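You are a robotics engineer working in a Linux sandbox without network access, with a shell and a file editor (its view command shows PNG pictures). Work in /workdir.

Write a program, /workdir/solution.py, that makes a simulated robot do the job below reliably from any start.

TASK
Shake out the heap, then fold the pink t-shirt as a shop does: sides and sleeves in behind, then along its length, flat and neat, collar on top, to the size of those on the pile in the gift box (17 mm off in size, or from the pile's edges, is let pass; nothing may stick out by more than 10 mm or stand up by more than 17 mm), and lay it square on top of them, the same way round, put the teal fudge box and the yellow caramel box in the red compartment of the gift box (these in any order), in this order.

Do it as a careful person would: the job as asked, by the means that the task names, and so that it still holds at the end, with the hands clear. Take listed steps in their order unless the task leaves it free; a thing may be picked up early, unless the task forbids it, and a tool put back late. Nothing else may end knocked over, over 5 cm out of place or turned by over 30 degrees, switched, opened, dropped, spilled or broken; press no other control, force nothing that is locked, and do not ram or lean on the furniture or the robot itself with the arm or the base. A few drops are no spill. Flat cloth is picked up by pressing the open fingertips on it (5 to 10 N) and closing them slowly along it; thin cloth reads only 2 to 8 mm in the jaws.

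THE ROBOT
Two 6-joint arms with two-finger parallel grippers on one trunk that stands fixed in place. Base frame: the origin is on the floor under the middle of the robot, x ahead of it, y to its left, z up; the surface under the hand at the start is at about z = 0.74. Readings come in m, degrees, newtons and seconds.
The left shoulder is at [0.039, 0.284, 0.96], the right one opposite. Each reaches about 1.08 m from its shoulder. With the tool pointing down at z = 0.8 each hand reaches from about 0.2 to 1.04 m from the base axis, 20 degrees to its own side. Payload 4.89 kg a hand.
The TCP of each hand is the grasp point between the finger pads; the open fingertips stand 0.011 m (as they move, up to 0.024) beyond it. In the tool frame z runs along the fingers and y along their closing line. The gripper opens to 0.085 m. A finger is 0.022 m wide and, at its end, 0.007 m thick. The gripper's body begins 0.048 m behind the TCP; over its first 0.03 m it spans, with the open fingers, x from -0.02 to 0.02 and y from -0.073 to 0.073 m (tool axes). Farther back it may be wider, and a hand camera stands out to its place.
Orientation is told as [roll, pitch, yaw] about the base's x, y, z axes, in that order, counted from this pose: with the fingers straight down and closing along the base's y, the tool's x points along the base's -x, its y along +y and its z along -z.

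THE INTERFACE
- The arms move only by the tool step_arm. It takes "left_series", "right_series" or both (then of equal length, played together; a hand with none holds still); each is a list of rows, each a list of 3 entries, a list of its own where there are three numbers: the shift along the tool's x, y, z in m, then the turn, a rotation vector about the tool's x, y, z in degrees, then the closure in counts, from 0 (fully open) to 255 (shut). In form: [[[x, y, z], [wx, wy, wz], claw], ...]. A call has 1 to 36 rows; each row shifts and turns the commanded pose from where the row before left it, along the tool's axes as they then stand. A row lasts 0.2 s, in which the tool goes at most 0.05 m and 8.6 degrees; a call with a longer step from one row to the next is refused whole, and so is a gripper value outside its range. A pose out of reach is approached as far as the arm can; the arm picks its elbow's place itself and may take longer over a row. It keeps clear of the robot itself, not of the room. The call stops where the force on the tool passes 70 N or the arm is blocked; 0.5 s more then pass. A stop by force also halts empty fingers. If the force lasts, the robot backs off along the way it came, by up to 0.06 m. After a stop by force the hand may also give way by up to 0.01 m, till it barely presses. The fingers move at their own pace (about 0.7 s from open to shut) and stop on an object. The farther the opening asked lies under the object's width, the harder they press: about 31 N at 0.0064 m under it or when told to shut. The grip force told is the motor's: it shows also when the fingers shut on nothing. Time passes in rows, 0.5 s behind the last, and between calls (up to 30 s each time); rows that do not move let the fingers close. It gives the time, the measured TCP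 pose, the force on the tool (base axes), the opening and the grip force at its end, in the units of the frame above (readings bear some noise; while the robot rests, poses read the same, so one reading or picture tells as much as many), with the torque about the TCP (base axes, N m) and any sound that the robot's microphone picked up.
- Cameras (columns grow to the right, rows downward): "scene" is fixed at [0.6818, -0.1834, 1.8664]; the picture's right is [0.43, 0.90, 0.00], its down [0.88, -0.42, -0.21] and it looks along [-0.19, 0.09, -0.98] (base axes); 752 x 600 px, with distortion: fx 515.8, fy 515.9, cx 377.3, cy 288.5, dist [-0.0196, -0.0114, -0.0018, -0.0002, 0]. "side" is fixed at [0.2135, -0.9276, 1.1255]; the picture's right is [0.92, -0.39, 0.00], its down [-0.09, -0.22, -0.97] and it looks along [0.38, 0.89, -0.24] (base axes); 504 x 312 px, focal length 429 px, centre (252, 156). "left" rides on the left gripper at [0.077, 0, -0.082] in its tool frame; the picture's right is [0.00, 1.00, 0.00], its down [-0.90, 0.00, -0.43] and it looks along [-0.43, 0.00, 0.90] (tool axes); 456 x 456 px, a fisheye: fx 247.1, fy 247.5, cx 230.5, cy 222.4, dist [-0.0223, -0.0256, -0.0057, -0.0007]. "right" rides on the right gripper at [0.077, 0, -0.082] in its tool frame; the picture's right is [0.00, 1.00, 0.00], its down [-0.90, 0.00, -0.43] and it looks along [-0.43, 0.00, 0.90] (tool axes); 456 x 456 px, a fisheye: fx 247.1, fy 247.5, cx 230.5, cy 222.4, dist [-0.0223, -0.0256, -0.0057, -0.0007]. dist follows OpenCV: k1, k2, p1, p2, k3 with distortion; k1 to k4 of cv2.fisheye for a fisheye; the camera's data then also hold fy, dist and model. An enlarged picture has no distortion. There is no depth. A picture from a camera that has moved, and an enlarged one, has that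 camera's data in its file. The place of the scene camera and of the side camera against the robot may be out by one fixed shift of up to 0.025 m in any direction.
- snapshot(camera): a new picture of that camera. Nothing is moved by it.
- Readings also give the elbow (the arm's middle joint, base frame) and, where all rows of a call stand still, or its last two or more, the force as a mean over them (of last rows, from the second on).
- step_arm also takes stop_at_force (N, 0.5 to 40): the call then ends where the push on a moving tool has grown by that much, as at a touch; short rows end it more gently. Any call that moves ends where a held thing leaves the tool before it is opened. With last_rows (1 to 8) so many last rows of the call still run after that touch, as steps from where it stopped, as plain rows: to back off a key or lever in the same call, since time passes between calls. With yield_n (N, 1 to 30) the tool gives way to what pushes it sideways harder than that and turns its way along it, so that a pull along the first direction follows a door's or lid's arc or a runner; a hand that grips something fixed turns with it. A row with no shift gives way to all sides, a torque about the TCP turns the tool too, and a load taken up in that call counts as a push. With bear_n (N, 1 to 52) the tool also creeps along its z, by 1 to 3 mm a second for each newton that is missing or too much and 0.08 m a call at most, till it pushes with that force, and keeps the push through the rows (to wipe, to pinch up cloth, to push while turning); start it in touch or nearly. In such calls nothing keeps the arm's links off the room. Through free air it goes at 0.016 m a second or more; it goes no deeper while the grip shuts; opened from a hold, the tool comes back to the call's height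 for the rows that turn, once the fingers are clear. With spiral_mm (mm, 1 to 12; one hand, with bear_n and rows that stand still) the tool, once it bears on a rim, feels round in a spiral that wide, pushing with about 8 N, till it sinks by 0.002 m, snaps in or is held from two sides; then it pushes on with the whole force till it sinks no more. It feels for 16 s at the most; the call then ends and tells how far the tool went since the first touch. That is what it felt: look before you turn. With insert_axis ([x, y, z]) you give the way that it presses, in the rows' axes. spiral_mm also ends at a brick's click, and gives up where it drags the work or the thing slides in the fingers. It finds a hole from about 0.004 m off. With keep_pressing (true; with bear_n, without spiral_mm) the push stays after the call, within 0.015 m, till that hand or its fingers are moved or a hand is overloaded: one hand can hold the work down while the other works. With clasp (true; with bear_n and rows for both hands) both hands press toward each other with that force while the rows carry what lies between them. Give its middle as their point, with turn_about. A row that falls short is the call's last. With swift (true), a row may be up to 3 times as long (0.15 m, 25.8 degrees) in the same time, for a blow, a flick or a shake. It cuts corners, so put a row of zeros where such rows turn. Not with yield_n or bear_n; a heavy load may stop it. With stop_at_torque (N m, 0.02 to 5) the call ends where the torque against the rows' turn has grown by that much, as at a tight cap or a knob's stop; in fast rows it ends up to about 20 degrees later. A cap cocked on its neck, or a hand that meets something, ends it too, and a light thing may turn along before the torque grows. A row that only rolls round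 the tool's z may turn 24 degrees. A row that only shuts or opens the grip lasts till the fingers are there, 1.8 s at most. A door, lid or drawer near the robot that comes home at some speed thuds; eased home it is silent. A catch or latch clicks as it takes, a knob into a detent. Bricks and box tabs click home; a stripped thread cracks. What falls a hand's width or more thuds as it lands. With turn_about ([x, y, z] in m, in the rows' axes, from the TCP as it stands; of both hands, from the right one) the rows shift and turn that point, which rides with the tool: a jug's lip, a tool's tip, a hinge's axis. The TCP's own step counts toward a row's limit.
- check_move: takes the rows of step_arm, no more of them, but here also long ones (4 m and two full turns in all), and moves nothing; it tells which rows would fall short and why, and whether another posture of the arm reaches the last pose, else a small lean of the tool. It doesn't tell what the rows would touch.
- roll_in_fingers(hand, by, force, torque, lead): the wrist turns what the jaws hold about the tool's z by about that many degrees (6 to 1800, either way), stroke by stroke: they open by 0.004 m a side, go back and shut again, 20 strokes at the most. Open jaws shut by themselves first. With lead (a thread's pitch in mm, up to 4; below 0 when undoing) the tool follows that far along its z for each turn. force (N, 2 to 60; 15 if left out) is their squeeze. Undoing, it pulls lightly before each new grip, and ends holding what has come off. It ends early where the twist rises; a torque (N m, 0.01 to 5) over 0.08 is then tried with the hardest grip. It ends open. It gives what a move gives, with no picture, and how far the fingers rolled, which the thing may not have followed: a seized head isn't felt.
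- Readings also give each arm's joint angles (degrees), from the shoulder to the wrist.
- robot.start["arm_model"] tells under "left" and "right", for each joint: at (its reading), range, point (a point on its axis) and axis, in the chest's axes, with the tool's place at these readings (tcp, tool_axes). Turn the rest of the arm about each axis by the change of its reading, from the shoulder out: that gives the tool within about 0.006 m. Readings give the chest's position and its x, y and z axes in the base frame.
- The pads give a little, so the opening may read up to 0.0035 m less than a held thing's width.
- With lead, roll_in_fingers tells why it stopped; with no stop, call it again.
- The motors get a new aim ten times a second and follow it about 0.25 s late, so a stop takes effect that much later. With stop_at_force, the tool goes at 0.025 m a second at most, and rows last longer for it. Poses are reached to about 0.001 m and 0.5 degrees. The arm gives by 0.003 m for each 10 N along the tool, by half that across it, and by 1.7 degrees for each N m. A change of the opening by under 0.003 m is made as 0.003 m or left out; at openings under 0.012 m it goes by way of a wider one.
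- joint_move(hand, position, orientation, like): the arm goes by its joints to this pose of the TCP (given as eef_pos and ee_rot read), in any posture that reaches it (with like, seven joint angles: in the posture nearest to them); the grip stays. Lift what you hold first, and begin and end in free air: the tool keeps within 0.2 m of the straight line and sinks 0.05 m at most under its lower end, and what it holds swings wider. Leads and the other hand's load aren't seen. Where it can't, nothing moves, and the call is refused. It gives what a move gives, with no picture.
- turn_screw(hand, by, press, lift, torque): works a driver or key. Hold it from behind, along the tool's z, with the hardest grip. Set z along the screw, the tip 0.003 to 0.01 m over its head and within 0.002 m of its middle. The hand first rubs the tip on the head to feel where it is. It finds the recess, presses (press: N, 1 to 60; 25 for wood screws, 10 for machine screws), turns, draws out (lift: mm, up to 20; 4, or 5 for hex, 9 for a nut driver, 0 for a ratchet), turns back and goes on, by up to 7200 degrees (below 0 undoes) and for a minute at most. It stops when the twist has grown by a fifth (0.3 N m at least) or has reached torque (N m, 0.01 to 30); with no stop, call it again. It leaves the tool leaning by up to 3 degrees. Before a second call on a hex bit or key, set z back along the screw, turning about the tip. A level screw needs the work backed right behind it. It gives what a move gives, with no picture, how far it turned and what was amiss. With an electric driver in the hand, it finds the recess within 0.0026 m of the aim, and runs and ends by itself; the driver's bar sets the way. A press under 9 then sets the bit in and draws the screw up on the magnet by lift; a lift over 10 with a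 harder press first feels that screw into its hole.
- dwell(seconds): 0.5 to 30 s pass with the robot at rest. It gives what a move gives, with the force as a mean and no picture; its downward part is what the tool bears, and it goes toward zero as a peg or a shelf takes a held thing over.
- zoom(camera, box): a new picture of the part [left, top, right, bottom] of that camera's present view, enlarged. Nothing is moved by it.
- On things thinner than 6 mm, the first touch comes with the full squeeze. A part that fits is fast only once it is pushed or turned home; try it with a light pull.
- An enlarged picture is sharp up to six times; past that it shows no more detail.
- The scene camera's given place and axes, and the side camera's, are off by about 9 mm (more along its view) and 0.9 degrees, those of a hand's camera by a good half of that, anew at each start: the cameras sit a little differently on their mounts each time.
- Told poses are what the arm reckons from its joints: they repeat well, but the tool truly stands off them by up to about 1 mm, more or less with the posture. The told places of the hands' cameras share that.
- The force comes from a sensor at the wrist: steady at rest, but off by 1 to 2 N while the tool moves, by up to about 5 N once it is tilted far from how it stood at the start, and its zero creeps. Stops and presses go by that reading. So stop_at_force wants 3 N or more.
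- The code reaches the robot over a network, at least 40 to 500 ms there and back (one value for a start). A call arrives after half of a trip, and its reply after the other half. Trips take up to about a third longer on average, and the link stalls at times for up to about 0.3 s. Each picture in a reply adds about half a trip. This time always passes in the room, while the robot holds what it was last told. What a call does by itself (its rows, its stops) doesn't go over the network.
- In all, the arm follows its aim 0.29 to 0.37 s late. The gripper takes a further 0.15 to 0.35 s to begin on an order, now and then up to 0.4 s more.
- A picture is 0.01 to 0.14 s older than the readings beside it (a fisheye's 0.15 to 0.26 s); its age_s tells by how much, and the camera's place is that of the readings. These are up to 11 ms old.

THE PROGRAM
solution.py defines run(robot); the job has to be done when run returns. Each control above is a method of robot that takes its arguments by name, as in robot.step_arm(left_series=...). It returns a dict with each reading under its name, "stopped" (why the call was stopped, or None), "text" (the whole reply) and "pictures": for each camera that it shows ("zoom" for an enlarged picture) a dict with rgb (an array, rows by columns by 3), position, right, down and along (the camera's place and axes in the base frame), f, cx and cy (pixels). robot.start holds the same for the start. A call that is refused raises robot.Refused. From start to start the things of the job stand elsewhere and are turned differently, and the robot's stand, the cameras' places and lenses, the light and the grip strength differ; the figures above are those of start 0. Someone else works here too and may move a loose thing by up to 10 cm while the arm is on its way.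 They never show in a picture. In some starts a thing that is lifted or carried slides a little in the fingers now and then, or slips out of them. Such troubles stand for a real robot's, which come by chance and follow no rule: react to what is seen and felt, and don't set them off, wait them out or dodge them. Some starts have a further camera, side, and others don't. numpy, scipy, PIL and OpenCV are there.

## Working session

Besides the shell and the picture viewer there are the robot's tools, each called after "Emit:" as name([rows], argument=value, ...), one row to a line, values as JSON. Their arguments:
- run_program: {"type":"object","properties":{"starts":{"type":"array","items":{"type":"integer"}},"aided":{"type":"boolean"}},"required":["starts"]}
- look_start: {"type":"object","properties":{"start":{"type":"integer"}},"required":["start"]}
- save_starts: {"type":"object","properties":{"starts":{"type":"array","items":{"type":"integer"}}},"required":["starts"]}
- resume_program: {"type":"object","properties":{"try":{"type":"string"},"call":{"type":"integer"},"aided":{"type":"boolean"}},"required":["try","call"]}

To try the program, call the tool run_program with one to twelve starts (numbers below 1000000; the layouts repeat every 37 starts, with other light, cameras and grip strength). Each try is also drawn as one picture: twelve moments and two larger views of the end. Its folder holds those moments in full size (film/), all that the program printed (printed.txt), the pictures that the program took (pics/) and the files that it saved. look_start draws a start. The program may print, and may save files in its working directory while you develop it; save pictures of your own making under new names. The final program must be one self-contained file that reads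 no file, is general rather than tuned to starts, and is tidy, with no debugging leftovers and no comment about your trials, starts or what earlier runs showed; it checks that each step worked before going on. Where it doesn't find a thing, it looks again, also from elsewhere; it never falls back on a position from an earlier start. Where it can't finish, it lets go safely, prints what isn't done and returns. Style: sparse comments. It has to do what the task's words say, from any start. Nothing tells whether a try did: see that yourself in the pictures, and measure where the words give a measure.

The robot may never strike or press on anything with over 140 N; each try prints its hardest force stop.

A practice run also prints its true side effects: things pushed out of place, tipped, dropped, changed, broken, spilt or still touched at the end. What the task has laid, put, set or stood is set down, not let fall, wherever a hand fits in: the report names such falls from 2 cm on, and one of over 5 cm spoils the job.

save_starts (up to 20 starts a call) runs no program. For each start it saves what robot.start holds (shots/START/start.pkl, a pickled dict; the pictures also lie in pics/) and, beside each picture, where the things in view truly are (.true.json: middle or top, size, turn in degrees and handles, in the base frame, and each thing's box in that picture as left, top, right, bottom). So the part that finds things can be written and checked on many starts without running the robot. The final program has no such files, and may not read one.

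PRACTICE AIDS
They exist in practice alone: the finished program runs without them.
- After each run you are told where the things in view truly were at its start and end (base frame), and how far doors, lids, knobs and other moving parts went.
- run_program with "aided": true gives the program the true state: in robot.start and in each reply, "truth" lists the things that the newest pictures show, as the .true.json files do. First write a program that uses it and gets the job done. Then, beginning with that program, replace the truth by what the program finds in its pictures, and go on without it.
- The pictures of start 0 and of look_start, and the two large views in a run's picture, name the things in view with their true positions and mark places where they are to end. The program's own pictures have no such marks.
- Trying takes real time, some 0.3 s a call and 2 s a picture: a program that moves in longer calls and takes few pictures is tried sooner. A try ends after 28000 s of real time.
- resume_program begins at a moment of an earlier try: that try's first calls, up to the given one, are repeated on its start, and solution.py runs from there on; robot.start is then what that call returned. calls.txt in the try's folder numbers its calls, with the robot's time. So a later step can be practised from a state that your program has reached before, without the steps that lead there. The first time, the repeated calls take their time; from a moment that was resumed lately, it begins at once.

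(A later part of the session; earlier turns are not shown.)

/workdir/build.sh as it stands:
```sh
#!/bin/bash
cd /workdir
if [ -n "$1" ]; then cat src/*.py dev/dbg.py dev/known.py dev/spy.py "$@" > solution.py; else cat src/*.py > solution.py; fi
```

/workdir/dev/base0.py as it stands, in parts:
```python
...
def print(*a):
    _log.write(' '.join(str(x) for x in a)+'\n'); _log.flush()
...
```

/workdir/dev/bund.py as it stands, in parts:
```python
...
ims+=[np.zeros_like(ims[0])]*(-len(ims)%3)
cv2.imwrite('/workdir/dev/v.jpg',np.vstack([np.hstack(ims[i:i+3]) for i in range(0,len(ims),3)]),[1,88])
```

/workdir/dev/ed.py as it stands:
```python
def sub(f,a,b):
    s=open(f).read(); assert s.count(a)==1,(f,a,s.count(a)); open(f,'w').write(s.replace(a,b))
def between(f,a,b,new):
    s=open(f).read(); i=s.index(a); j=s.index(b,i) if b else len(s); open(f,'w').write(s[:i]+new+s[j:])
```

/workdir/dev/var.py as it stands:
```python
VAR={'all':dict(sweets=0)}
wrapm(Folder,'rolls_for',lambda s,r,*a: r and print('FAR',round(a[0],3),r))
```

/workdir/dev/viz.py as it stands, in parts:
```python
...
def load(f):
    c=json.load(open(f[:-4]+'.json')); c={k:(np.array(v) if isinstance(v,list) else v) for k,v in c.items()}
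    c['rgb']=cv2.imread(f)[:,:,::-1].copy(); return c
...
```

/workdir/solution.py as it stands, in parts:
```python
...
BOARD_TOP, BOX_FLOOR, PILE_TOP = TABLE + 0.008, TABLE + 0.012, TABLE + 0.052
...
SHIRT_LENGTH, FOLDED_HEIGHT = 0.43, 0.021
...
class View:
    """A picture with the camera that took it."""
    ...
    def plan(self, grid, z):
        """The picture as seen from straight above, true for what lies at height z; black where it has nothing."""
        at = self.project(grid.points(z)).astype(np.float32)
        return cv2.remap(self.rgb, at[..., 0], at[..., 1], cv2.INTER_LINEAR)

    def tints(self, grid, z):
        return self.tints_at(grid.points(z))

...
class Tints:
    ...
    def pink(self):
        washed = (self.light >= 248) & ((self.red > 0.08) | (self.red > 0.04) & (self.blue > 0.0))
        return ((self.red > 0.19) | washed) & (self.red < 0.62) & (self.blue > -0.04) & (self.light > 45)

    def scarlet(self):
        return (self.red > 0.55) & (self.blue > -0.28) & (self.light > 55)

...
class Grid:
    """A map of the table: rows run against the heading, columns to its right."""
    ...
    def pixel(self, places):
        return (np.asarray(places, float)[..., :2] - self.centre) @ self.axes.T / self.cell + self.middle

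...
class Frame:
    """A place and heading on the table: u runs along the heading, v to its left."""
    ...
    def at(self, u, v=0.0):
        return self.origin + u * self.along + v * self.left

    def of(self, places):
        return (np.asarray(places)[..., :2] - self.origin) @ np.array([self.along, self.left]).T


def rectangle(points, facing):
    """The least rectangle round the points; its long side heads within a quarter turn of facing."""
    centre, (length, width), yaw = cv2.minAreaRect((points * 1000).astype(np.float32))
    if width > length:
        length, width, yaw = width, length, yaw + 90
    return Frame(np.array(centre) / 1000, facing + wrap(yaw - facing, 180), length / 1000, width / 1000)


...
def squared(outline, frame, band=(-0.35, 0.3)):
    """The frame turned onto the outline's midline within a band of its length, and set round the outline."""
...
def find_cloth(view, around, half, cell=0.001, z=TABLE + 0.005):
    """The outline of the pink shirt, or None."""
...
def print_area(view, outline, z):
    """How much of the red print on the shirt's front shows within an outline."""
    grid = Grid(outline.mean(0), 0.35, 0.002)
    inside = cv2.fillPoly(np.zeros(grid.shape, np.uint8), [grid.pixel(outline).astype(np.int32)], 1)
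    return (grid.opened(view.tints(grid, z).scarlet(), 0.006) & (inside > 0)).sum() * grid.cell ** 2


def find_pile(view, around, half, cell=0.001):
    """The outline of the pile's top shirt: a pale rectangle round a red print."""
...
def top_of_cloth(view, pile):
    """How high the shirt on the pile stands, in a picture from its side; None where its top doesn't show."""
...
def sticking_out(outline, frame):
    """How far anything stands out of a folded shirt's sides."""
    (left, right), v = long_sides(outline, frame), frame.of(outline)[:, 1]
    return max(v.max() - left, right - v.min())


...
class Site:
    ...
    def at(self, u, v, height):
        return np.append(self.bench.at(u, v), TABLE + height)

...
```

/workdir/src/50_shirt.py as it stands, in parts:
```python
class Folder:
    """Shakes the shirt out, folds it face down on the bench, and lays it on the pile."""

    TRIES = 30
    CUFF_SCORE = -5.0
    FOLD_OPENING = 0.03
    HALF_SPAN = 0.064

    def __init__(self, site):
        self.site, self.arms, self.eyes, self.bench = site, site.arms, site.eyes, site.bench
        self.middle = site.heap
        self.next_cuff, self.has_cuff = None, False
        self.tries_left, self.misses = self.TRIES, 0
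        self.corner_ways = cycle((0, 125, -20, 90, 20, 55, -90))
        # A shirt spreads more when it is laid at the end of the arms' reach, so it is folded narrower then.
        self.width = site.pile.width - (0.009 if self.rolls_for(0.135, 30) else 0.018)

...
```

Emit:
run_program(starts=[32,33,34,35,36,37,38,41,46,48], aided=false)

```text
start 32: the program ran to its end; ended at 222 s after 92 calls; force stops 0; side effects: none; picture: runs/060_start32/film.png
truly, at the start (base frame, m): pink t-shirt middle [0.786, -0.382, 0.772], its own corners (two of the hem, then the upper outer ends) [[0.775, -0.461, 0.741], [0.782, -0.388, 0.741], [0.893, -0.353, 0.741], [0.7, -0.421, 0.741]], the middle of its top edge [0.825, -0.305, 0.745], 20% lying open; teal fudge box middle [0.426, 0.313, 0.76], turned -93.0 degrees; red compartment of the gift box top [0.501, 0.248, 0.752], turned -93.0 degrees; yellow caramel box middle [0.411, 0.194, 0.76], turned 146.0 degrees; folded white t-shirt middle [0.664, 0.238, 0.783], turned -93.0 degrees; brown gift box middle [0.637, 0.241, 0.762], turned -93.0 degrees; present board middle [0.604, 0.243, 0.744], turned -93.0 degrees; folded red t-shirt middle [0.67, 0.236, 0.762], turned -94.0 degrees
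truly, at the end (base frame, m): pink t-shirt middle [0.668, 0.239, 0.804], its own corners (two of the hem, then the upper outer ends) [[0.775, 0.346, 0.799], [0.748, 0.18, 0.802], [0.694, 0.253, 0.804], [0.761, 0.212, 0.795]], the middle of its top edge [0.773, 0.2, 0.795], 30% lying open; teal fudge box middle [0.426, 0.313, 0.76], turned -93.0 degrees; red compartment of the gift box top [0.501, 0.248, 0.752], turned -93.0 degrees; yellow caramel box middle [0.411, 0.194, 0.76], turned 146.0 degrees; folded white t-shirt middle [0.663, 0.238, 0.783], turned -93.0 degrees; folded red t-shirt middle [0.67, 0.236, 0.762], turned -94.0 degrees; brown gift box middle [0.636, 0.241, 0.762], turned -93.0 degrees; present board middle [0.604, 0.243, 0.744], turned -93.0 degrees
Shaking the shirt out again: it isn't folded neatly.
CUT OFF by the test's wall-clock guard: soft
wall 1568

start 33: the program ran to its end; ended at 280 s after 119 calls; force stops 0; side effects: none; picture: runs/060_start33/film.png
truly, at the start (base frame, m): pink t-shirt middle [0.763, -0.407, 0.772], its own corners (two of the hem, then the upper outer ends) [[0.8, -0.477, 0.741], [0.763, -0.415, 0.741], [0.833, -0.322, 0.741], [0.716, -0.489, 0.741]], the middle of its top edge [0.75, -0.321, 0.745], 21% lying open; teal fudge box middle [0.471, 0.317, 0.76], turned -85.0 degrees; red compartment of the gift box top [0.555, 0.264, 0.752], turned -85.0 degrees; yellow caramel box middle [0.482, 0.197, 0.76], turned -85.0 degrees; folded white t-shirt middle [0.717, 0.277, 0.783], turned -85.0 degrees; present board middle [0.658, 0.273, 0.744], turned -85.0 degrees; brown gift box middle [0.69, 0.276, 0.762], turned -85.0 degrees; folded red t-shirt middle [0.725, 0.282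, 0.762], turned -85.0 degrees
truly, at the end (base frame, m): pink t-shirt middle [0.718, 0.279, 0.807], its own corners (two of the hem, then the upper outer ends) [[0.809, 0.315, 0.799], [0.812, 0.265, 0.798], [0.745, 0.297, 0.809], [0.778, 0.272, 0.808]], the middle of its top edge [0.829, 0.305, 0.793], 24% lying open; teal fudge box middle [0.548, 0.319, 0.764], turned -85.0 degrees; red compartment of the gift box top [0.555, 0.264, 0.752], turned -85.0 degrees; yellow caramel box middle [0.559, 0.207, 0.764], turned -85.0 degrees
wall 1639

start 34: the program ran to its end; ended at 234 s after 100 calls; force stops 0; side effects: none; picture: runs/060_start34/film.png
truly, at the start (base frame, m): pink t-shirt middle [0.616, -0.268, 0.772], its own corners (two of the hem, then the upper outer ends) [[0.626, -0.346, 0.741], [0.613, -0.275, 0.741], [0.712, -0.212, 0.741], [0.544, -0.328, 0.741]], the middle of its top edge [0.633, -0.182, 0.745], 20% lying open; teal fudge box middle [0.335, 0.411, 0.76], turned -95.0 degrees; red compartment of the gift box top [0.409, 0.344, 0.752], turned -95.0 degrees; yellow caramel box middle [0.325, 0.291, 0.76], turned -95.0 degrees; folded white t-shirt middle [0.571, 0.33, 0.783], turned -94.0 degrees; folded red t-shirt middle [0.577, 0.326, 0.762], turned -95.0 degrees; brown gift box middle [0.544, 0.333, 0.762], turned -95.0 degrees; present board middle [0.512, 0.336, 0.744], turned -95.0 degrees
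truly, at the end (base frame, m): pink t-shirt middle [0.546, 0.337, 0.807], its own corners (two of the hem, then the upper outer ends) [[0.669, 0.368, 0.806], [0.639, 0.316, 0.803], [0.546, 0.354, 0.807], [0.561, 0.307, 0.815]], the middle of its top edge [0.656, 0.351, 0.805], 25% lying open; teal fudge box middle [0.335, 0.411, 0.76], turned -95.0 degrees; red compartment of the gift box top [0.409, 0.344, 0.752], turned -95.0 degrees; yellow caramel box middle [0.325, 0.291, 0.76], turned -95.0 degrees; folded white t-shirt middle [0.571, 0.33, 0.783], turned -94.0 degrees; folded red t-shirt middle [0.577, 0.326, 0.762], turned -95.0 degrees; brown gift box middle [0.544, 0.333, 0.762], turned -95.0 degrees; present board middle [0.512, 0.336, 0.744], turned -95.0 degrees
Shaking the shirt out again: something stands up from it.
CUT OFF by the test's wall-clock guard: soft
wall 1703

start 35: the program ran to its end; ended at 286 s after 130 calls; force stops 0; side effects: none; picture: runs/060_start35/film.png
truly, at the start (base frame, m): pink t-shirt middle [0.891, -0.474, 0.772], its own corners (two of the hem, then the upper outer ends) [[0.892, -0.554, 0.741], [0.887, -0.481, 0.741], [0.992, -0.429, 0.741], [0.812, -0.526, 0.741]], the middle of its top edge [0.917, -0.391, 0.745], 20% lying open; teal fudge box middle [0.516, 0.173, 0.76], turned -110.0 degrees; red compartment of the gift box top [0.603, 0.136, 0.752], turned -88.0 degrees; yellow caramel box middle [0.507, 0.07, 0.76], turned -74.0 degrees; folded white t-shirt middle [0.766, 0.14, 0.783], turned -88.0 degrees; brown gift box middle [0.739, 0.141, 0.762], turned -88.0 degrees; present board middle [0.706, 0.139, 0.744], turned -88.0 degrees; folded red t-shirt middle [0.774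, 0.142, 0.762], turned -88.0 degrees
truly, at the end (base frame, m): pink t-shirt middle [0.757, 0.144, 0.806], its own corners (two of the hem, then the upper outer ends) [[0.849, 0.195, 0.803], [0.872, 0.128, 0.8], [0.774, 0.152, 0.799], [0.814, 0.15, 0.81]], the middle of its top edge [0.865, 0.138, 0.801], 25% lying open; teal fudge box middle [0.599, 0.194, 0.764], turned -88.0 degrees; red compartment of the gift box top [0.603, 0.136, 0.752], turned -88.0 degrees; yellow caramel box middle [0.6, 0.082, 0.764], turned -88.0 degrees
wall 1667

start 36: the program ran to its end; ended at 204 s after 92 calls; force stops 0; side effects: none; picture: runs/060_start36/film.png
truly, at the start (base frame, m): pink t-shirt middle [0.62, -0.328, 0.772], its own corners (two of the hem, then the upper outer ends) [[0.615, -0.407, 0.741], [0.616, -0.334, 0.741], [0.724, -0.291, 0.741], [0.537, -0.373, 0.741]], the middle of its top edge [0.653, -0.248, 0.745], 21% lying open; teal fudge box middle [0.328, 0.339, 0.76], turned -92.0 degrees; red compartment of the gift box top [0.404, 0.276, 0.752], turned -92.0 degrees; yellow caramel box middle [0.324, 0.219, 0.76], turned -92.0 degrees; folded white t-shirt middle [0.567, 0.268, 0.783], turned -92.0 degrees; folded red t-shirt middle [0.573, 0.266, 0.762], turned -93.0 degrees; brown gift box middle [0.54, 0.27, 0.762], turned -92.0 degrees; present board middle [0.508, 0.272, 0.744], turned -92.0 degrees
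truly, at the end (base frame, m): pink t-shirt middle [0.516, -0.166, 0.746], its own corners (two of the hem, then the upper outer ends) [[0.563, -0.222, 0.755], [0.395, -0.314, 0.743], [0.724, -0.232, 0.759], [0.383, 0.068, 0.75]], the middle of its top edge [0.629, -0.02, 0.742], 68% lying open; teal fudge box middle [0.328, 0.339, 0.76], turned -92.0 degrees; red compartment of the gift box top [0.404, 0.276, 0.752], turned -92.0 degrees; yellow caramel box middle [0.324, 0.219, 0.76], turned -92.0 degrees; folded white t-shirt middle [0.567, 0.268, 0.783], turned -92.0 degrees; folded red t-shirt middle [0.573, 0.266, 0.762], turned -93.0 degrees; brown gift box middle [0.54, 0.27, 0.762], turned -92.0 degrees; present board middle [0.508, 0.272, 0.744], turned -92.0 degrees
Shaking the shirt out again: something sticks out of the folded sides.
Shaking the shirt out again: it doesn't hang by both cuffs.
CUT OFF by the test's wall-clock guard: soft
wall 1441

start 37: the program ran to its end; ended at 266 s after 130 calls; force stops 0; side effects: none; picture: runs/060_start37/film.png
truly, at the start (base frame, m): pink t-shirt middle [0.827, -0.43, 0.772], its own corners (two of the hem, then the upper outer ends) [[0.842, -0.508, 0.741], [0.825, -0.437, 0.741], [0.919, -0.368, 0.741], [0.758, -0.495, 0.741]], the middle of its top edge [0.839, -0.344, 0.745], 21% lying open; teal fudge box middle [0.43, 0.329, 0.76], turned -94.0 degrees; red compartment of the gift box top [0.505, 0.264, 0.752], turned -94.0 degrees; yellow caramel box middle [0.409, 0.198, 0.76], turned -90.0 degrees; folded white t-shirt middle [0.668, 0.252, 0.783], turned -93.0 degrees; brown gift box middle [0.641, 0.255, 0.762], turned -94.0 degrees; present board middle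 [0.608, 0.257, 0.744], turned -94.0 degrees; folded red t-shirt middle [0.674, 0.249, 0.762], turned -94.0 degrees
truly, at the end (base frame, m): pink t-shirt middle [0.655, 0.255, 0.807], its own corners (two of the hem, then the upper outer ends) [[0.769, 0.292, 0.801], [0.747, 0.215, 0.807], [0.672, 0.288, 0.807], [0.697, 0.214, 0.812]], the middle of its top edge [0.764, 0.248, 0.803], 24% lying open; teal fudge box middle [0.508, 0.321, 0.764], turned -94.0 degrees; red compartment of the gift box top [0.505, 0.264, 0.752], turned -94.0 degrees; yellow caramel box middle [0.501, 0.21, 0.764], turned -94.0 degrees; present board middle [0.608, 0.257, 0.744], turned -94.0 degrees; folded white t-shirt middle [0.667, 0.252, 0.783], turned -93.0 degrees; brown gift box middle [0.641, 0.255, 0.762], turned -94.0 degrees
wall 1642

start 38: the program ran to its end; ended at 221 s after 92 calls; force stops 0; side effects: none; picture: runs/060_start38/film.png
truly, at the start (base frame, m): pink t-shirt middle [0.726, -0.335, 0.772], its own corners (two of the hem, then the upper outer ends) [[0.715, -0.414, 0.741], [0.722, -0.341, 0.741], [0.833, -0.307, 0.741], [0.64, -0.373, 0.741]], the middle of its top edge [0.766, -0.258, 0.745], 21% lying open; teal fudge box middle [0.318, 0.33, 0.76], turned -87.0 degrees; red compartment of the gift box top [0.399, 0.274, 0.752], turned -87.0 degrees; yellow caramel box middle [0.324, 0.21, 0.76], turned -87.0 degrees; folded white t-shirt middle [0.562, 0.281, 0.783], turned -87.0 degrees; folded red t-shirt middle [0.571, 0.285, 0.762], turned -87.0 degrees; brown gift box middle [0.535, 0.281, 0.762], turned -87.0 degrees; present board middle [0.503, 0.279, 0.744], turned -87.0 degrees; red checked napkin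 middle [0.693, 0.713, 0.76], its own corners [[0.588, 0.736, 0.741], [0.643, 0.662, 0.741], [0.654, 0.633, 0.741], [0.805, 0.783, 0.741]], 26% lying open
truly, at the end (base frame, m): pink t-shirt middle [0.567, 0.288, 0.805], its own corners (two of the hem, then the upper outer ends) [[0.676, 0.367, 0.769], [0.652, 0.23, 0.801], [0.562, 0.277, 0.806], [0.603, 0.387, 0.804]], the middle of its top edge [0.678, 0.265, 0.794], 31% lying open; teal fudge box middle [0.318, 0.33, 0.76], turned -87.0 degrees; red compartment of the gift box top [0.399, 0.274, 0.752], turned -87.0 degrees; yellow caramel box middle [0.324, 0.21, 0.76], turned -87.0 degrees; folded white t-shirt middle [0.562, 0.281, 0.783], turned -87.0 degrees; folded red t-shirt middle [0.571, 0.285, 0.762], turned -87.0 degrees; brown gift box middle [0.535, 0.281, 0.762], turned -87.0 degrees; present board middle [0.503, 0.279, 0.744], turned -87.0 degrees
Shaking the shirt out again: it isn't folded to size.
CUT OFF by the test's wall-clock guard: soft
wall 1558

start 41: the program ran to its end; ended at 200 s after 92 calls; force stops 0; side effects: none; picture: runs/060_start41/film.png
truly, at the start (base frame, m): pink t-shirt middle [0.765, -0.458, 0.772], its own corners (two of the hem, then the upper outer ends) [[0.77, -0.537, 0.741], [0.761, -0.465, 0.741], [0.863, -0.407, 0.741], [0.688, -0.514, 0.741]], the middle of its top edge [0.786, -0.374, 0.745], 21% lying open; teal fudge box middle [0.378, 0.185, 0.76], turned -92.0 degrees; red compartment of the gift box top [0.454, 0.121, 0.752], turned -92.0 degrees; yellow caramel box middle [0.366, 0.088, 0.76], turned 36.0 degrees; folded white t-shirt middle [0.617, 0.113, 0.783], turned -92.0 degrees; folded red t-shirt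 middle [0.623, 0.111, 0.762], turned -93.0 degrees; brown gift box middle [0.59, 0.115, 0.762], turned -92.0 degrees; present board middle [0.557, 0.117, 0.744], turned -92.0 degrees
truly, at the end (base frame, m): pink t-shirt middle [0.611, 0.111, 0.806], its own corners (two of the hem, then the upper outer ends) [[0.701, 0.144, 0.799], [0.7, 0.097, 0.8], [0.663, 0.127, 0.802], [0.641, 0.073, 0.807]], the middle of its top edge [0.726, 0.112, 0.795], 25% lying open; teal fudge box middle [0.378, 0.185, 0.76], turned -92.0 degrees; red compartment of the gift box top [0.454, 0.121, 0.752], turned -92.0 degrees; yellow caramel box middle [0.366, 0.088, 0.76], turned 36.0 degrees; folded white t-shirt middle [0.617, 0.113, 0.783], turned -92.0 degrees; folded red t-shirt middle [0.623, 0.111, 0.762], turned -93.0 degrees; brown gift box middle [0.59, 0.115, 0.762], turned -92.0 degrees; present board middle [0.557, 0.117, 0.744], turned -92.0 degrees
Shaking the shirt out again: it isn't folded to size.
CUT OFF by the test's wall-clock guard: soft
wall 1464

start 46: the program ran to its end; ended at 253 s after 137 calls; force stops 0; side effects: none; picture: runs/060_start46/film.png
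truly, at the start (base frame, m): pink t-shirt middle [0.735, -0.347, 0.772], its own corners (two of the hem, then the upper outer ends) [[0.708, -0.422, 0.741], [0.729, -0.352, 0.741], [0.845, -0.339, 0.741], [0.642, -0.368, 0.741]], the middle of its top edge [0.788, -0.278, 0.745], 21% lying open; teal fudge box middle [0.382, 0.319, 0.76], turned -93.0 degrees; red compartment of the gift box top [0.457, 0.255, 0.752], turned -93.0 degrees; yellow caramel box middle [0.364, 0.178, 0.76], turned 16.0 degrees; folded white t-shirt middle [0.62, 0.245, 0.783], turned -93.0 degrees; folded red t-shirt middle [0.626, 0.243, 0.762], turned -93.0 degrees; brown gift box middle [0.593, 0.247, 0.762], turned -93.0 degrees; present board middle [0.561, 0.249, 0.744], turned -93.0 degrees
truly, at the end (base frame, m): pink t-shirt middle [0.608, 0.242, 0.806], its own corners (two of the hem, then the upper outer ends) [[0.714, 0.262, 0.8], [0.699, 0.205, 0.8], [0.619, 0.277, 0.808], [0.653, 0.227, 0.816]], the middle of its top edge [0.717, 0.232, 0.799], 26% lying open; teal fudge box middle [0.46, 0.311, 0.764], turned -93.0 degrees; red compartment of the gift box top [0.457, 0.255, 0.752], turned -93.0 degrees; yellow caramel box middle [0.456, 0.198, 0.764], turned 87.0 degrees; folded white t-shirt middle [0.62, 0.245, 0.783], turned -93.0 degrees; present board middle [0.561, 0.249, 0.744], turned -93.0 degrees; brown gift box middle [0.593, 0.247, 0.762], turned -93.0 degrees; folded red t-shirt middle [0.626, 0.243, 0.762], turned -93.0 degrees
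wall 1521

start 48: the program ran to its end; ended at 243 s after 125 calls; force stops 0; side effects: none; picture: runs/060_start48/film.png
truly, at the start (base frame, m): pink t-shirt middle [0.659, -0.302, 0.772], its own corners (two of the hem, then the upper outer ends) [[0.642, -0.38, 0.741], [0.654, -0.308, 0.741], [0.767, -0.282, 0.741], [0.57, -0.334, 0.741]], the middle of its top edge [0.704, -0.228, 0.745], 21% lying open; teal fudge box middle [0.317, 0.308, 0.76], turned -86.0 degrees; red compartment of the gift box top [0.399, 0.253, 0.752], turned -86.0 degrees; yellow caramel box middle [0.325, 0.188, 0.76], turned -86.0 degrees; folded white t-shirt middle [0.562, 0.263, 0.783], turned -86.0 degrees; folded red t-shirt middle [0.57, 0.266, 0.762], turned -87.0 degrees; brown gift box middle [0.535, 0.262, 0.762], turned -86.0 degrees; present board middle [0.502, 0.26, 0.744], turned -86.0 degrees
truly, at the end (base frame, m): pink t-shirt middle [0.552, 0.258, 0.806], its own corners (two of the hem, then the upper outer ends) [[0.638, 0.3, 0.812], [0.663, 0.197, 0.813], [0.546, 0.249, 0.801], [0.557, 0.252, 0.817]], the middle of its top edge [0.653, 0.277, 0.803], 24% lying open; teal fudge box middle [0.395, 0.309, 0.764], turned -87.0 degrees; red compartment of the gift box top [0.399, 0.253, 0.752], turned -86.0 degrees; yellow caramel box middle [0.403, 0.197, 0.764], turned -86.0 degrees; folded white t-shirt middle [0.562, 0.263, 0.783], turned -86.0 degrees; folded red t-shirt middle [0.57, 0.266, 0.762], turned -87.0 degrees; brown gift box middle [0.535, 0.262, 0.762], turned -86.0 degrees; present board middle [0.502, 0.26, 0.744], turned -86.0 degrees
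wall 1597
```

```bash
cd /workdir; ./build.sh; cmp solution.py old/solution_058_clean.py && echo clean; sed -n 385,490p src/50_shirt.py; sed -n '/^def sticking_out/,/^def /p' src/30_finding.py; for s in 32 33 34 35 37 38 41 46 48; do echo $s $(ls runs/060_start$s/pics | grep png | tail -14 | tr '\n' ' '); done; ls runs/060_start33 runs/060_start33/film; tail -50 runs/060_start33/calls.txt | cut -c1-90
```

```text
clean
                or self.arms.tips_at(h, frame.at(u, side * self.HALF_SPAN), z, frame.yaw - 90 * side, roll * frame.left)
                for h, side, roll in zip(HANDS, (1, -1), rolls)}

    def rolls_for(self, u, most):
        """The least sideways leans with which both hands get that far over the pile; or None."""
        rolls = [first_found(roll if self.astride(h, self.site.pile, roll, u, PILE_TOP + 0.24) else None
                             for roll in range(least, most + 1, 5)) for h, least in zip(HANDS, (-15, 15))]
        return None if None in rolls else rolls

    def check_bundle(self, outline, frame, allowed):
        """Checks that the shirt is folded to the pile's size."""
        pile, bundle = self.site.pile, squared(outline, frame)
        if sticking_out(outline, bundle) > allowed:
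            raise Setback("it isn't folded neatly")
        if max(abs(bundle.length + 0.003 - pile.length), abs(bundle.width + 0.003 - pile.width)) > allowed + 0.0045:
            raise Setback("it isn't folded to size")
        return bundle

    def lay_on_pile(self):
        self.site.measure_pile()
        self.move_bundle(self.check_bundle(self.see(TABLE + 0.018, 0.42)[1], self.bench, 0.035))

    def move_bundle(self, bundle):
        """Lifts the folded shirt by its fold, hangs its collar over the pile's far edge and draws it back onto the pile.

        The edge wipes the hem flat. The hands keep their sideways lean throughout, since a change shears the hanging
        shirt. Where they can't get near that edge, they swing the collar out there.
        """
        pile = Frame(self.site.pile.at(0, -0.003), self.site.pile.yaw, self.site.pile.length)
        hanging, end = pile.length - 0.03, 0.037 - pile.length / 2
        choices = [(u, 30) for u in np.arange(0.185, 0.13, -0.01)]
        choices += [(u, 45) for u in np.r_[np.arange(0.135, 0.08, -0.01), np.arange(0.025, end, -0.01)]]
        far, rolls = next(((u, rolls) for u, most in choices if (rolls := self.rolls_for(u, most))), (end, (15, 45)))

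        def holding(frame, way):
            return [self.pair(frame, rolls, *place) for place in way]

        grip, low = Frame(bundle.at(bundle.length / 2 - 0.015), bundle.yaw), TABLE - PILE_TOP
        self.pinch({h: (grip.at(0, side * self.HALF_SPAN), grip.yaw - 90 * side, roll * grip.left)
                    for h, side, roll in zip(HANDS, (1, -1), rolls)}, 0.05, 10.0, TABLE + 0.006)
        self.middle = bundle.origin
        self.carry(holding(grip, ((-0.03, low + 0.07), (-0.15, low + 0.21), (-0.17, hanging + 0.04))))
        self.middle = pile.origin
        if far > 0.08:
            self.carry(holding(pile, [(far, hanging + 0.04)] + [(far, hanging + 0.02)] * 3), step=0.035)
            dip = np.interp(far, (0.11, 0.135), (0.01, 0.04))
            way = ((far - 0.01, hanging - dip), (min(0.07, far - 0.08), hanging - 0.06), (end + 0.025, 0.05), (end, 0.015))
        else:
            self.carry(holding(pile, [(far, hanging + 0.035)] + [(far, hanging + 0.035, 60)] * 3), step=0.035)
            swing = ((-0.09, 0.035, 42), (-0.18, 0.035, 26), (-0.09, 0.035, 42), (0.0, 0.025, 60)) * 2
            drop = ((0.005, -0.03, 60), (-0.015, -0.12, 55), (-0.05, -0.165, 48))
            self.carry(holding(pile, [(far + du, hanging + dz, pitch) for du, dz, pitch in swing + drop]), step=0.145, turn=25.0)
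            way = ((end + 0.01, 0.028), (end, 0.015))
        self.carry(holding(pile, way), step=0.03)
        self.let_go(HANDS, 0.045)

    def flatten(self):
        """Pats the shirt till nothing stands up from it."""
        limit = PILE_TOP + FOLDED_HEIGHT + 0.019
        for shift in (0.0, 0.015, 0.007):
            self.pat(shift)
            top = top_of_cloth(self.site.view_pile_side(limit), self.site.pile)
            if top is None or top < limit + self.leeway:
                return
        raise Setback("something stands up from it")

    def pat(self, shift):
        """Pats the shirt flat with the left hand's open fingertips, from the fold to the shoulders."""
        arms, pile, way = self.arms, self.site.pile, []
        lean = norm(arms.reaching("left", np.append(pile.at(0.072), PILE_TOP + 0.05)))
        outward = bearing(pile.origin - arms.base["left"][:2])
        yaw = pile.yaw if lean < 8 else outward if lean < 33 else outward + 174
        for row, (u, depth) in enumerate(zip(np.linspace(-0.093, 0.068, 6) + shift, (0.007, 0.008, 0.009, 0.011, 0.011, 0.01))):
            for v in (0.023, -0.023)[::1 if row % 2 else -1]:
                high, low = (arms.tips_at("left", pile.at(u, v), PILE_TOP + z, yaw, (0, 0), 0.085) for z in (0.05, depth))
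                if norm(high.lean) < 58:
                    way += [high, high, low, low, high]
        if way:
            arms.travel({"left": way[0].after(Pose(claw=0)), "right": arms.parked("right")})
            arms.go({"left": way})

    def check_pile(self):
        """Checks the shirt against the pile's edges."""
        z, view = PILE_TOP + 0.016, self.site.follow_box()
        pile, outline = self.site.pile, find_cloth(view, self.site.pile.origin, 0.3, z=z)
        if outline is None or print_area(view, outline, z) < 0.0015:
            raise Setback("it doesn't lie print up on the pile")
        bundle = self.check_bundle(outline, pile, 0.0105 + self.leeway)
        u, v = pile.of(outline).T
        off = np.array([u.max(), -u.min(), v.max(), -v.min()]) - np.repeat([pile.length, pile.width], 2) / 2
        if np.abs(off + 0.0005).max() > 0.014 + self.leeway or abs(bundle.yaw - pile.yaw) > 7:
            raise Setback("it doesn't lie square on the pile")
def sticking_out(outline, frame):
    """How far anything stands out of a folded shirt's sides."""
    (left, right), v = long_sides(outline, frame), frame.of(outline)[:, 1]
    return max(v.max() - left, right - v.min())


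def lopsided(outline, frame):
32 017_left.png 020_right.png 030_left.png 045_left.png 050_right.png 061_right.png 063_right.png 065_right.png 076_right.png 086_right.png 096_left.png 099_right.png 115_right.png 118_left.png
33 062_right.png 064_right.png 066_right.png 077_right.png 088_right.png 098_left.png 100_right.png 116_right.png 119_left.png 121_left.png 123_left.png 134_left.png 136_left.png 148_left.png
34 020_right.png 030_left.png 045_left.png 050_right.png 061_right.png 063_right.png 065_right.png 075_right.png 086_right.png 096_left.png 098_right.png 114_right.png 121_right.png 127_right.png
35 076_right.png 079_right.png 081_right.png 091_right.png 101_right.png 111_left.png 113_right.png 129_right.png 132_left.png 134_left.png 136_left.png 147_left.png 149_left.png 160_left.png
37 086_right.png 096_left.png 099_right.png 115_right.png 122_right.png 124_left.png 126_left.png 128_left.png 140_left.png 142_left.png 153_left.png 155_left.png 157_left.png 159_left.png
38 018_left.png 021_right.png 031_left.png 046_left.png 051_right.png 062_right.png 064_right.png 066_right.png 077_right.png 087_right.png 097_left.png 099_right.png 116_right.png 119_left.png
41 017_left.png 020_right.png 030_left.png 045_left.png 050_right.png 061_right.png 063_right.png 065_right.png 075_right.png 085_right.png 096_left.png 098_right.png 114_right.png 117_left.png
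46 096_left.png 098_right.png 114_right.png 117_left.png 119_left.png 121_left.png 132_left.png 134_left.png 146_left.png 148_left.png 159_left.png 161_left.png 163_left.png 165_left.png
48 076_right.png 086_right.png 096_left.png 098_right.png 114_right.png 117_left.png 119_left.png 121_left.png 132_left.png 134_left.png 146_left.png 148_left.png 150_left.png 152_left.png
runs/060_start33:
calls.txt
film
film.png
pics
printed.txt
solution.py

runs/060_start33/film:
00_0s.png
01_18s.png
02_38s.png
03_52s.png
04_70s.png
05_99s.png
06_118s.png
07_145s.png
08_179s.png
09_202s.png
10_247s.png
11_280s.png
70 167.9 s step_arm
71 172.1 s step_arm
72 173.9 s step_arm
73 175.4 s step_arm
74 178.8 s step_arm
75 179.2 s snapshot
76 181.9 s step_arm
77 182.3 s snapshot
78 185.6 s step_arm
79 188.2 s step_arm
80 194.2 s step_arm
81 197.0 s step_arm
82 202.2 s step_arm
83 206.3 s step_arm
84 208.1 s step_arm
85 209.7 s step_arm
86 212.8 s step_arm
87 221.1 s step_arm
88 227.0 s step_arm
89 230.2 s step_arm
90 230.5 s snapshot
91 233.8 s step_arm
92 234.1 s snapshot
93 236.7 s step_arm
94 237.0 s snapshot
95 239.5 s step_arm
96 239.8 s snapshot
97 241.9 s step_arm
98 243.3 s step_arm
99 245.2 s step_arm
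100 247.0 s step_arm
101 249.6 s step_arm
102 251.9 s step_arm
103 253.5 s step_arm
104 254.9 s step_arm
105 256.9 s step_arm
106 257.3 s snapshot
107 259.9 s step_arm
108 260.2 s snapshot
109 262.4 s step_arm
110 263.8 s step_arm
111 265.9 s step_arm
112 267.5 s step_arm
113 269.3 s step_arm
114 271.5 s step_arm
115 273.1 s step_arm
116 274.5 s step_arm
117 276.5 s step_arm
118 276.8 s snapshot
119 279.3 s step_arm
```

View /workdir/runs/060_start33/film.png

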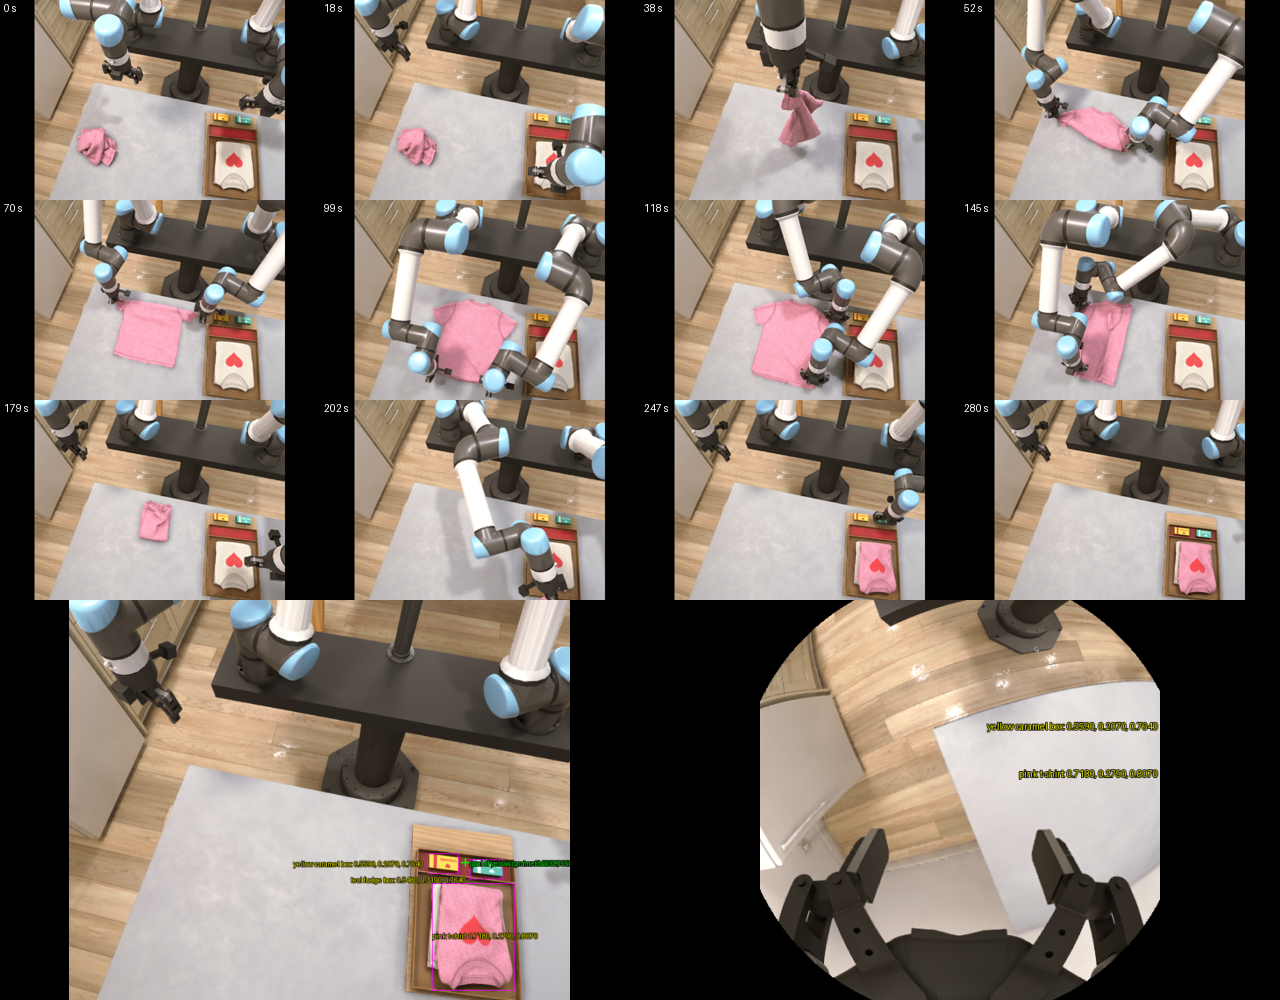

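```bash
cd /workdir; cat > /tmp/m.py <<'E'
import json,glob,cv2,numpy as np
exec(open('solution.py').read())
def V(f):
    d=json.load(open(f[:-4]+'.json')); d['rgb']=cv2.imread(f)[:,:,::-1]; return View(d)
T={33:(.717,.277,-85,'119_left','116_right'),35:(.766,.14,-88,'132_left','129_right'),37:(.667,.252,-93,'124_left','122_right'),46:(.62,.245,-93,'117_left','114_right'),48:(.562,.263,-86,'117_left','114_right'),
32:(.663,.238,-93,'118_left','115_right'),38:(.562,.281,-87,'119_left','116_right'),41:(.617,.113,-92,'117_left','114_right'),34:(.571,.33,-94,None,'127_right')}
ims=[];sides=[]
for s,(x,y,yaw,n,side) in T.items():
    P=Frame((x,y),yaw+90,.229,.189); z=PILE_TOP+.016
    sv=V(f'runs/060_start{s}/pics/{side}.png'); top=top_of_cloth(sv,P)
    st=None if top is None else round(1000*(top-PILE_TOP-FOLDED_HEIGHT))
    if n is None: print(s,'stands',st); continue
    v=V(f'runs/060_start{s}/pics/{n}.png'); o=find_cloth(v,P.origin,.3,z=z); b=squared(o,P); u,w=P.of(o).T
    off=np.array([u.max(),-u.min(),w.max(),-w.min()])-np.repeat([.229,.189],2)/2
    print(s,'size',round(b.length*1000),round(b.width*1000),'stick',round(1000*sticking_out(o,b),1),'edges',(1000*off).round(),'yaw',round(b.yaw-P.yaw,1),'stands',st)
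    g=Grid(P.at(-.03),(.19,.14),.001,P.yaw); im=v.plan(g,z)[:,:,::-1].copy()
    cv2.polylines(im,[g.pixel(np.array([P.at(a*.1145,c*.0945) for a,c in((1,1),(1,-1),(-1,-1),(-1,1))])).astype(np.int32)],True,(255,0,0),1); cv2.putText(im,str(s),(4,20),0,.7,(0,0,0),2); ims.append(im)
cv2.imwrite('dev/v.jpg',np.vstack([np.hstack(ims[:4]),np.hstack(ims[4:])]),[1,88])
print(PILE_TOP,FOLDED_HEIGHT)
E
python3 /tmp/m.py
```

```text
33 size 221 170 stick 8.6 edges [  9. -16.   0. -18.] yaw 2.3 stands 13
35 size 225 177 stick 9.5 edges [-13.  13.   9. -20.] yaw 4.0 stands 13
37 size 221 170 stick 5.5 edges [-11.   3.  -5. -14.] yaw 0.4 stands 15
46 size 221 178 stick 2.5 edges [-13.   6. -12.   2.] yaw -1.4 stands 12
48 size 223 179 stick 5.2 edges [ -7.   2. -16.   5.] yaw 1.2 stands 7
32 size 229 222 stick 16.5 edges [ 6. -3. 13. 19.] yaw -2.7 stands 11
38 size 237 213 stick 9.2 edges [ 0.  7. 19.  5.] yaw 0.6 stands 7
41 size 222 163 stick 4.2 edges [-11.   3. -14. -12.] yaw 1.8 stands 7
34 stands 33
0.792 0.021
```

View /workdir/dev/v.jpg

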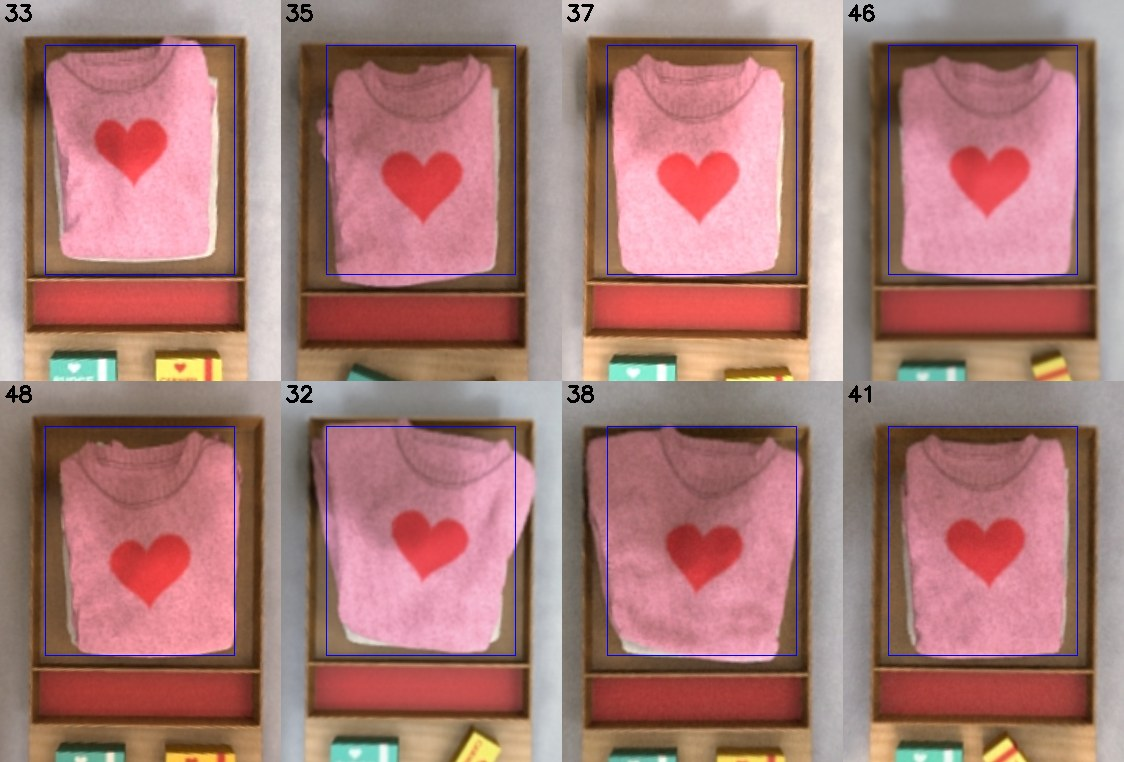

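```bash
cd /workdir; cat > /tmp/m2.py <<'E'
import json,glob,cv2,numpy as np,sys,time
exec(open('solution.py').read())
for s in (32,33,34,35,36,0,4):
    for f in glob.glob(f'shots/{s}/pics/*scene*.true.json'):
        for t in json.load(open(f))['things']:
            if 'white' in t['name']: print(s,{k:t[k] for k in t if k in('size','centre','corners')})
for run in sorted(glob.glob('runs/057_start2[0-79]'))+sorted(glob.glob('runs/060_start*')):
    fs=sorted(glob.glob(run+'/pics/*_left.png')); out=[]; last=-99; pw=[]
    for f in fs:
        n=int(f.split('/')[-1].split('_')[0])
        d=json.load(open(f[:-4]+'.json'))
        p=np.array(d['position']); a=np.array(d['along'])
        if a[2]>-.6 or p[2]<1.0: continue
        d['rgb']=cv2.imread(f)[:,:,::-1]; v=View(d); c=(p+a*(0.8-p[2])/a[2])[:2]
        if len(pw)<2 and n<110:
            o=find_pile(v,c,.25,.0015)
            if o is not None: r=rectangle(o,0); pw.append((round(r.length*1000),round(r.width*1000)))
        if n<100 or n-last<60: continue
        z=PILE_TOP+.016; g=Grid(c,.25,.003); t=v.tints(g,z)
        if not .025<t.pink().sum()*9e-6<.06 or t.scarlet().sum()*9e-6<.008: continue
        o=find_cloth(v,c,.25,.0015,z=z)
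        if o is None or print_area(v,o,z)<.0015: continue
        r=rectangle(o,0); r=Frame(r.origin,r.yaw if abs(r.yaw)<55 else r.yaw-90*np.sign(r.yaw)); b=squared(o,r); last=n
        out.append((n,round(b.length*1000),round(b.width*1000),round(1000*sticking_out(o,b))))
    print(run,'pile',pw,out,flush=True)
E
timeout 100 python3 -u /tmp/m2.py
```

```text
32 {'centre': [0.664, 0.238, 0.783], 'size': [0.189, 0.229, 0.021]}
33 {'centre': [0.717, 0.277, 0.783], 'size': [0.189, 0.229, 0.021]}
34 {'centre': [0.571, 0.33, 0.783], 'size': [0.189, 0.229, 0.021]}
35 {'centre': [0.766, 0.14, 0.783], 'size': [0.189, 0.229, 0.021]}
36 {'centre': [0.567, 0.268, 0.783], 'size': [0.189, 0.229, 0.021]}
0 {'centre': [0.668, 0.252, 0.783], 'size': [0.189, 0.229, 0.021]}
4 {'centre': [0.617, 0.113, 0.783], 'size': [0.189, 0.229, 0.021]}
runs/057_start20 pile [(220, 182), (220, 183)] [(154, 233, 191, 11)]
runs/057_start21 pile [(220, 184), (223, 183)] [(120, 222, 186, 7)]
runs/057_start22 pile [(218, 181), (221, 183)] [(420, 227, 199, 14)]
runs/057_start23 pile [(216, 180), (215, 168)] [(132, 315, 222, 23), (484, 223, 180, 7)]
runs/057_start24 pile [(192, 182), (215, 182)] [(122, 224, 197, 9)]
runs/057_start25 pile [(216, 177), (217, 180)] [(197, 332, 253, 25), (266, 308, 260, 25), (331, 211, 274, 41), (408, 223, 174, 2)]
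runs/057_start26 pile [(218, 180), (217, 183)] [(127, 221, 208, 16), (312, 242, 206, 11), (451, 225, 207, 11), (574, 320, 263, 27), (719, 227, 218, 17)]
runs/057_start27 pile [(215, 179), (214, 179)] [(118, 218, 202, 10)]
runs/057_start29 pile [(214, 176), (213, 180)] []
runs/060_start32 pile [(215, 182), (216, 180)] []
runs/060_start33 pile [(214, 176), (214, 179)] [(121, 219, 170, 11)]
runs/060_start34 pile [(188, 178), (215, 181)] []
runs/060_start35 pile [(217, 178), (218, 180)] [(134, 223, 175, 10)]
runs/060_start36 pile [(210, 182), (221, 165)] []
runs/060_start37 pile [(213, 180), (218, 180)] [(126, 221, 170, 5)]
runs/060_start38 pile [(217, 178), (201, 182)] []
runs/060_start41 pile [(213, 176), (218, 178)] []
runs/060_start46 pile [(217, 180), (220, 180)] [(119, 218, 179, 5)]
runs/060_start48 pile [(211, 184), (225, 162)] [(119, 222, 177, 6)]
```

```bash
cd /workdir; python3 - <<'E'
exec(open('dev/ed.py').read())
sub('src/50_shirt.py',"site.pile.width - (0.009 if","site.pile.width - (0.005 if")
E
./build.sh; python3 -c "exec(open('solution.py').read()); print('ok')"
for r in $(ls runs | sed 's/_start.*//' | sort -u | tail -22); do n=$(ls -d runs/${r}_* | wc -l); d=$(ls -d runs/${r}_* | head -1); echo $r n=$n $(grep -h "wall" $d/log.txt 2>/dev/null | tail -1 | cut -c1-70); done
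```

```text
ok
037 n=12 [124] step_arm n=3 {} wall 2887 t=338.6
038 n=1 [98] step_arm n=5 {'swift': True} wall 115 t=151.8
039 n=1 [1] step_arm n=6 {'swift': True} wall 13 t=197.7
040 n=1 [1] step_arm n=6 {'swift': True} wall 20 t=198.9
041 n=1 [1] step_arm n=6 {'swift': True} wall 14 t=197.7
042 n=1 [1] step_arm n=6 {'swift': True} wall 16 t=198.0
043 n=1 [1] step_arm n=6 {'swift': True} wall 20 t=198.8
044 n=1 [1] step_arm n=10 {'swift': True} wall 21 t=199.0
045 n=1 [9] step_arm n=1 {} wall 18 t=32.5
046 n=1 [56] step_arm n=32 {'swift': True} wall 77 t=130.6
047 n=1 [2] step_arm n=6 {'swift': True} wall 22 t=199.6
048 n=1 [2] step_arm n=7 {'swift': True} wall 24 t=199.8
049 n=1 [2] step_arm n=7 {'swift': True} wall 34 t=200.6
050 n=1 [2] step_arm n=11 {'swift': True} wall 39 t=200.6
051 n=12 if time.time()-G.robot.t0>G.V.get('wall',1e9): raise Late
052 n=12 [95] step_arm n=6 {'swift': True} wall 1038 t=205.4
053 n=1 [31] snapshot n=0 {'camera': 'left'} wall 245 t=None
054 n=1 [31] snapshot n=0 {'camera': 'left'} wall 259 t=None
055 n=12 if time.time()-G.robot.t0>G.V.get('wall',1e9): raise Late
056 n=1 [23] snapshot n=0 {'camera': 'left'} wall 232 t=None
057 n=12
060 n=10
```

```bash
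cd /workdir; sed -i 's/    TRIES = 30/    TRIES = 18/' src/50_shirt.py
./build.sh dev/end.py dev/var.py; (timeout 50 python3 -u dev/dry.py 2 2>&1 | head -5) & (timeout 50 python3 -u dev/dry.py 7 2>&1 | head -5); wait
./build.sh; diff old/solution_058_clean.py solution.py; python3 - <<'E'
import ast,re
s=open('solution.py').read(); t=ast.parse(s); g={}; exec(s,g); print('run' in g, len(s.splitlines()),'lines')
names=[n.name for n in ast.walk(t) if isinstance(n,(ast.FunctionDef,ast.ClassDef))]+[x.id for n in t.body if isinstance(n,ast.Assign) for x in ast.walk(n.targets[0]) if isinstance(x,ast.Name)]
print('unused',[n for n in names if len(re.findall(r'\b'+n+r'\b',s))<2 and not n.startswith('__')])
E
grep -n "open(\|truth\|import \|print(\|# \|LOG\|_Late\|time\.time" solution.py
```

```text
FAR 0.135 [-15, 15]
FAR 0.185 [-15, 15]
7 calls 94 t 196 [] check_pile call 90
FAR 0.005 [15, 35]
2 calls 95 t 202 [] check_pile call 90
849c849
<     TRIES = 30
---
>     TRIES = 18
861c861
<         self.width = site.pile.width - (0.009 if self.rolls_for(0.135, 30) else 0.018)
---
>         self.width = site.pile.width - (0.005 if self.rolls_for(0.135, 30) else 0.018)
True 1439 lines
unused []
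2:from itertools import cycle, product
4:import cv2
5:import numpy as np
6:from scipy import ndimage, optimize
7:from scipy.spatial import cKDTree
8:from scipy.spatial.transform import Rotation
860:        # A shirt spreads more when it is laid at the end of the arms' reach, so it is folded narrower then.
881:                print(f"Shaking the shirt out again: {setback}.")
1438:        print(f"Stopped, as {setback}. Not done: {', '.join(undone)}.")
```

```bash
cd /workdir; python3 - <<'E'
import cv2,numpy as np
ims=[]
for s in (35,37,46,48,34,36):
    im=cv2.imread(f'runs/060_start{s}/film.png')[600:1000,60:580].copy(); cv2.putText(im,str(s),(8,30),0,1,(0,0,255),2); ims.append(im)
cv2.imwrite('dev/v2.jpg',np.vstack([np.hstack(ims[:3]),np.hstack(ims[3:])]),[1,88])
E
```

```text
(no output)
```

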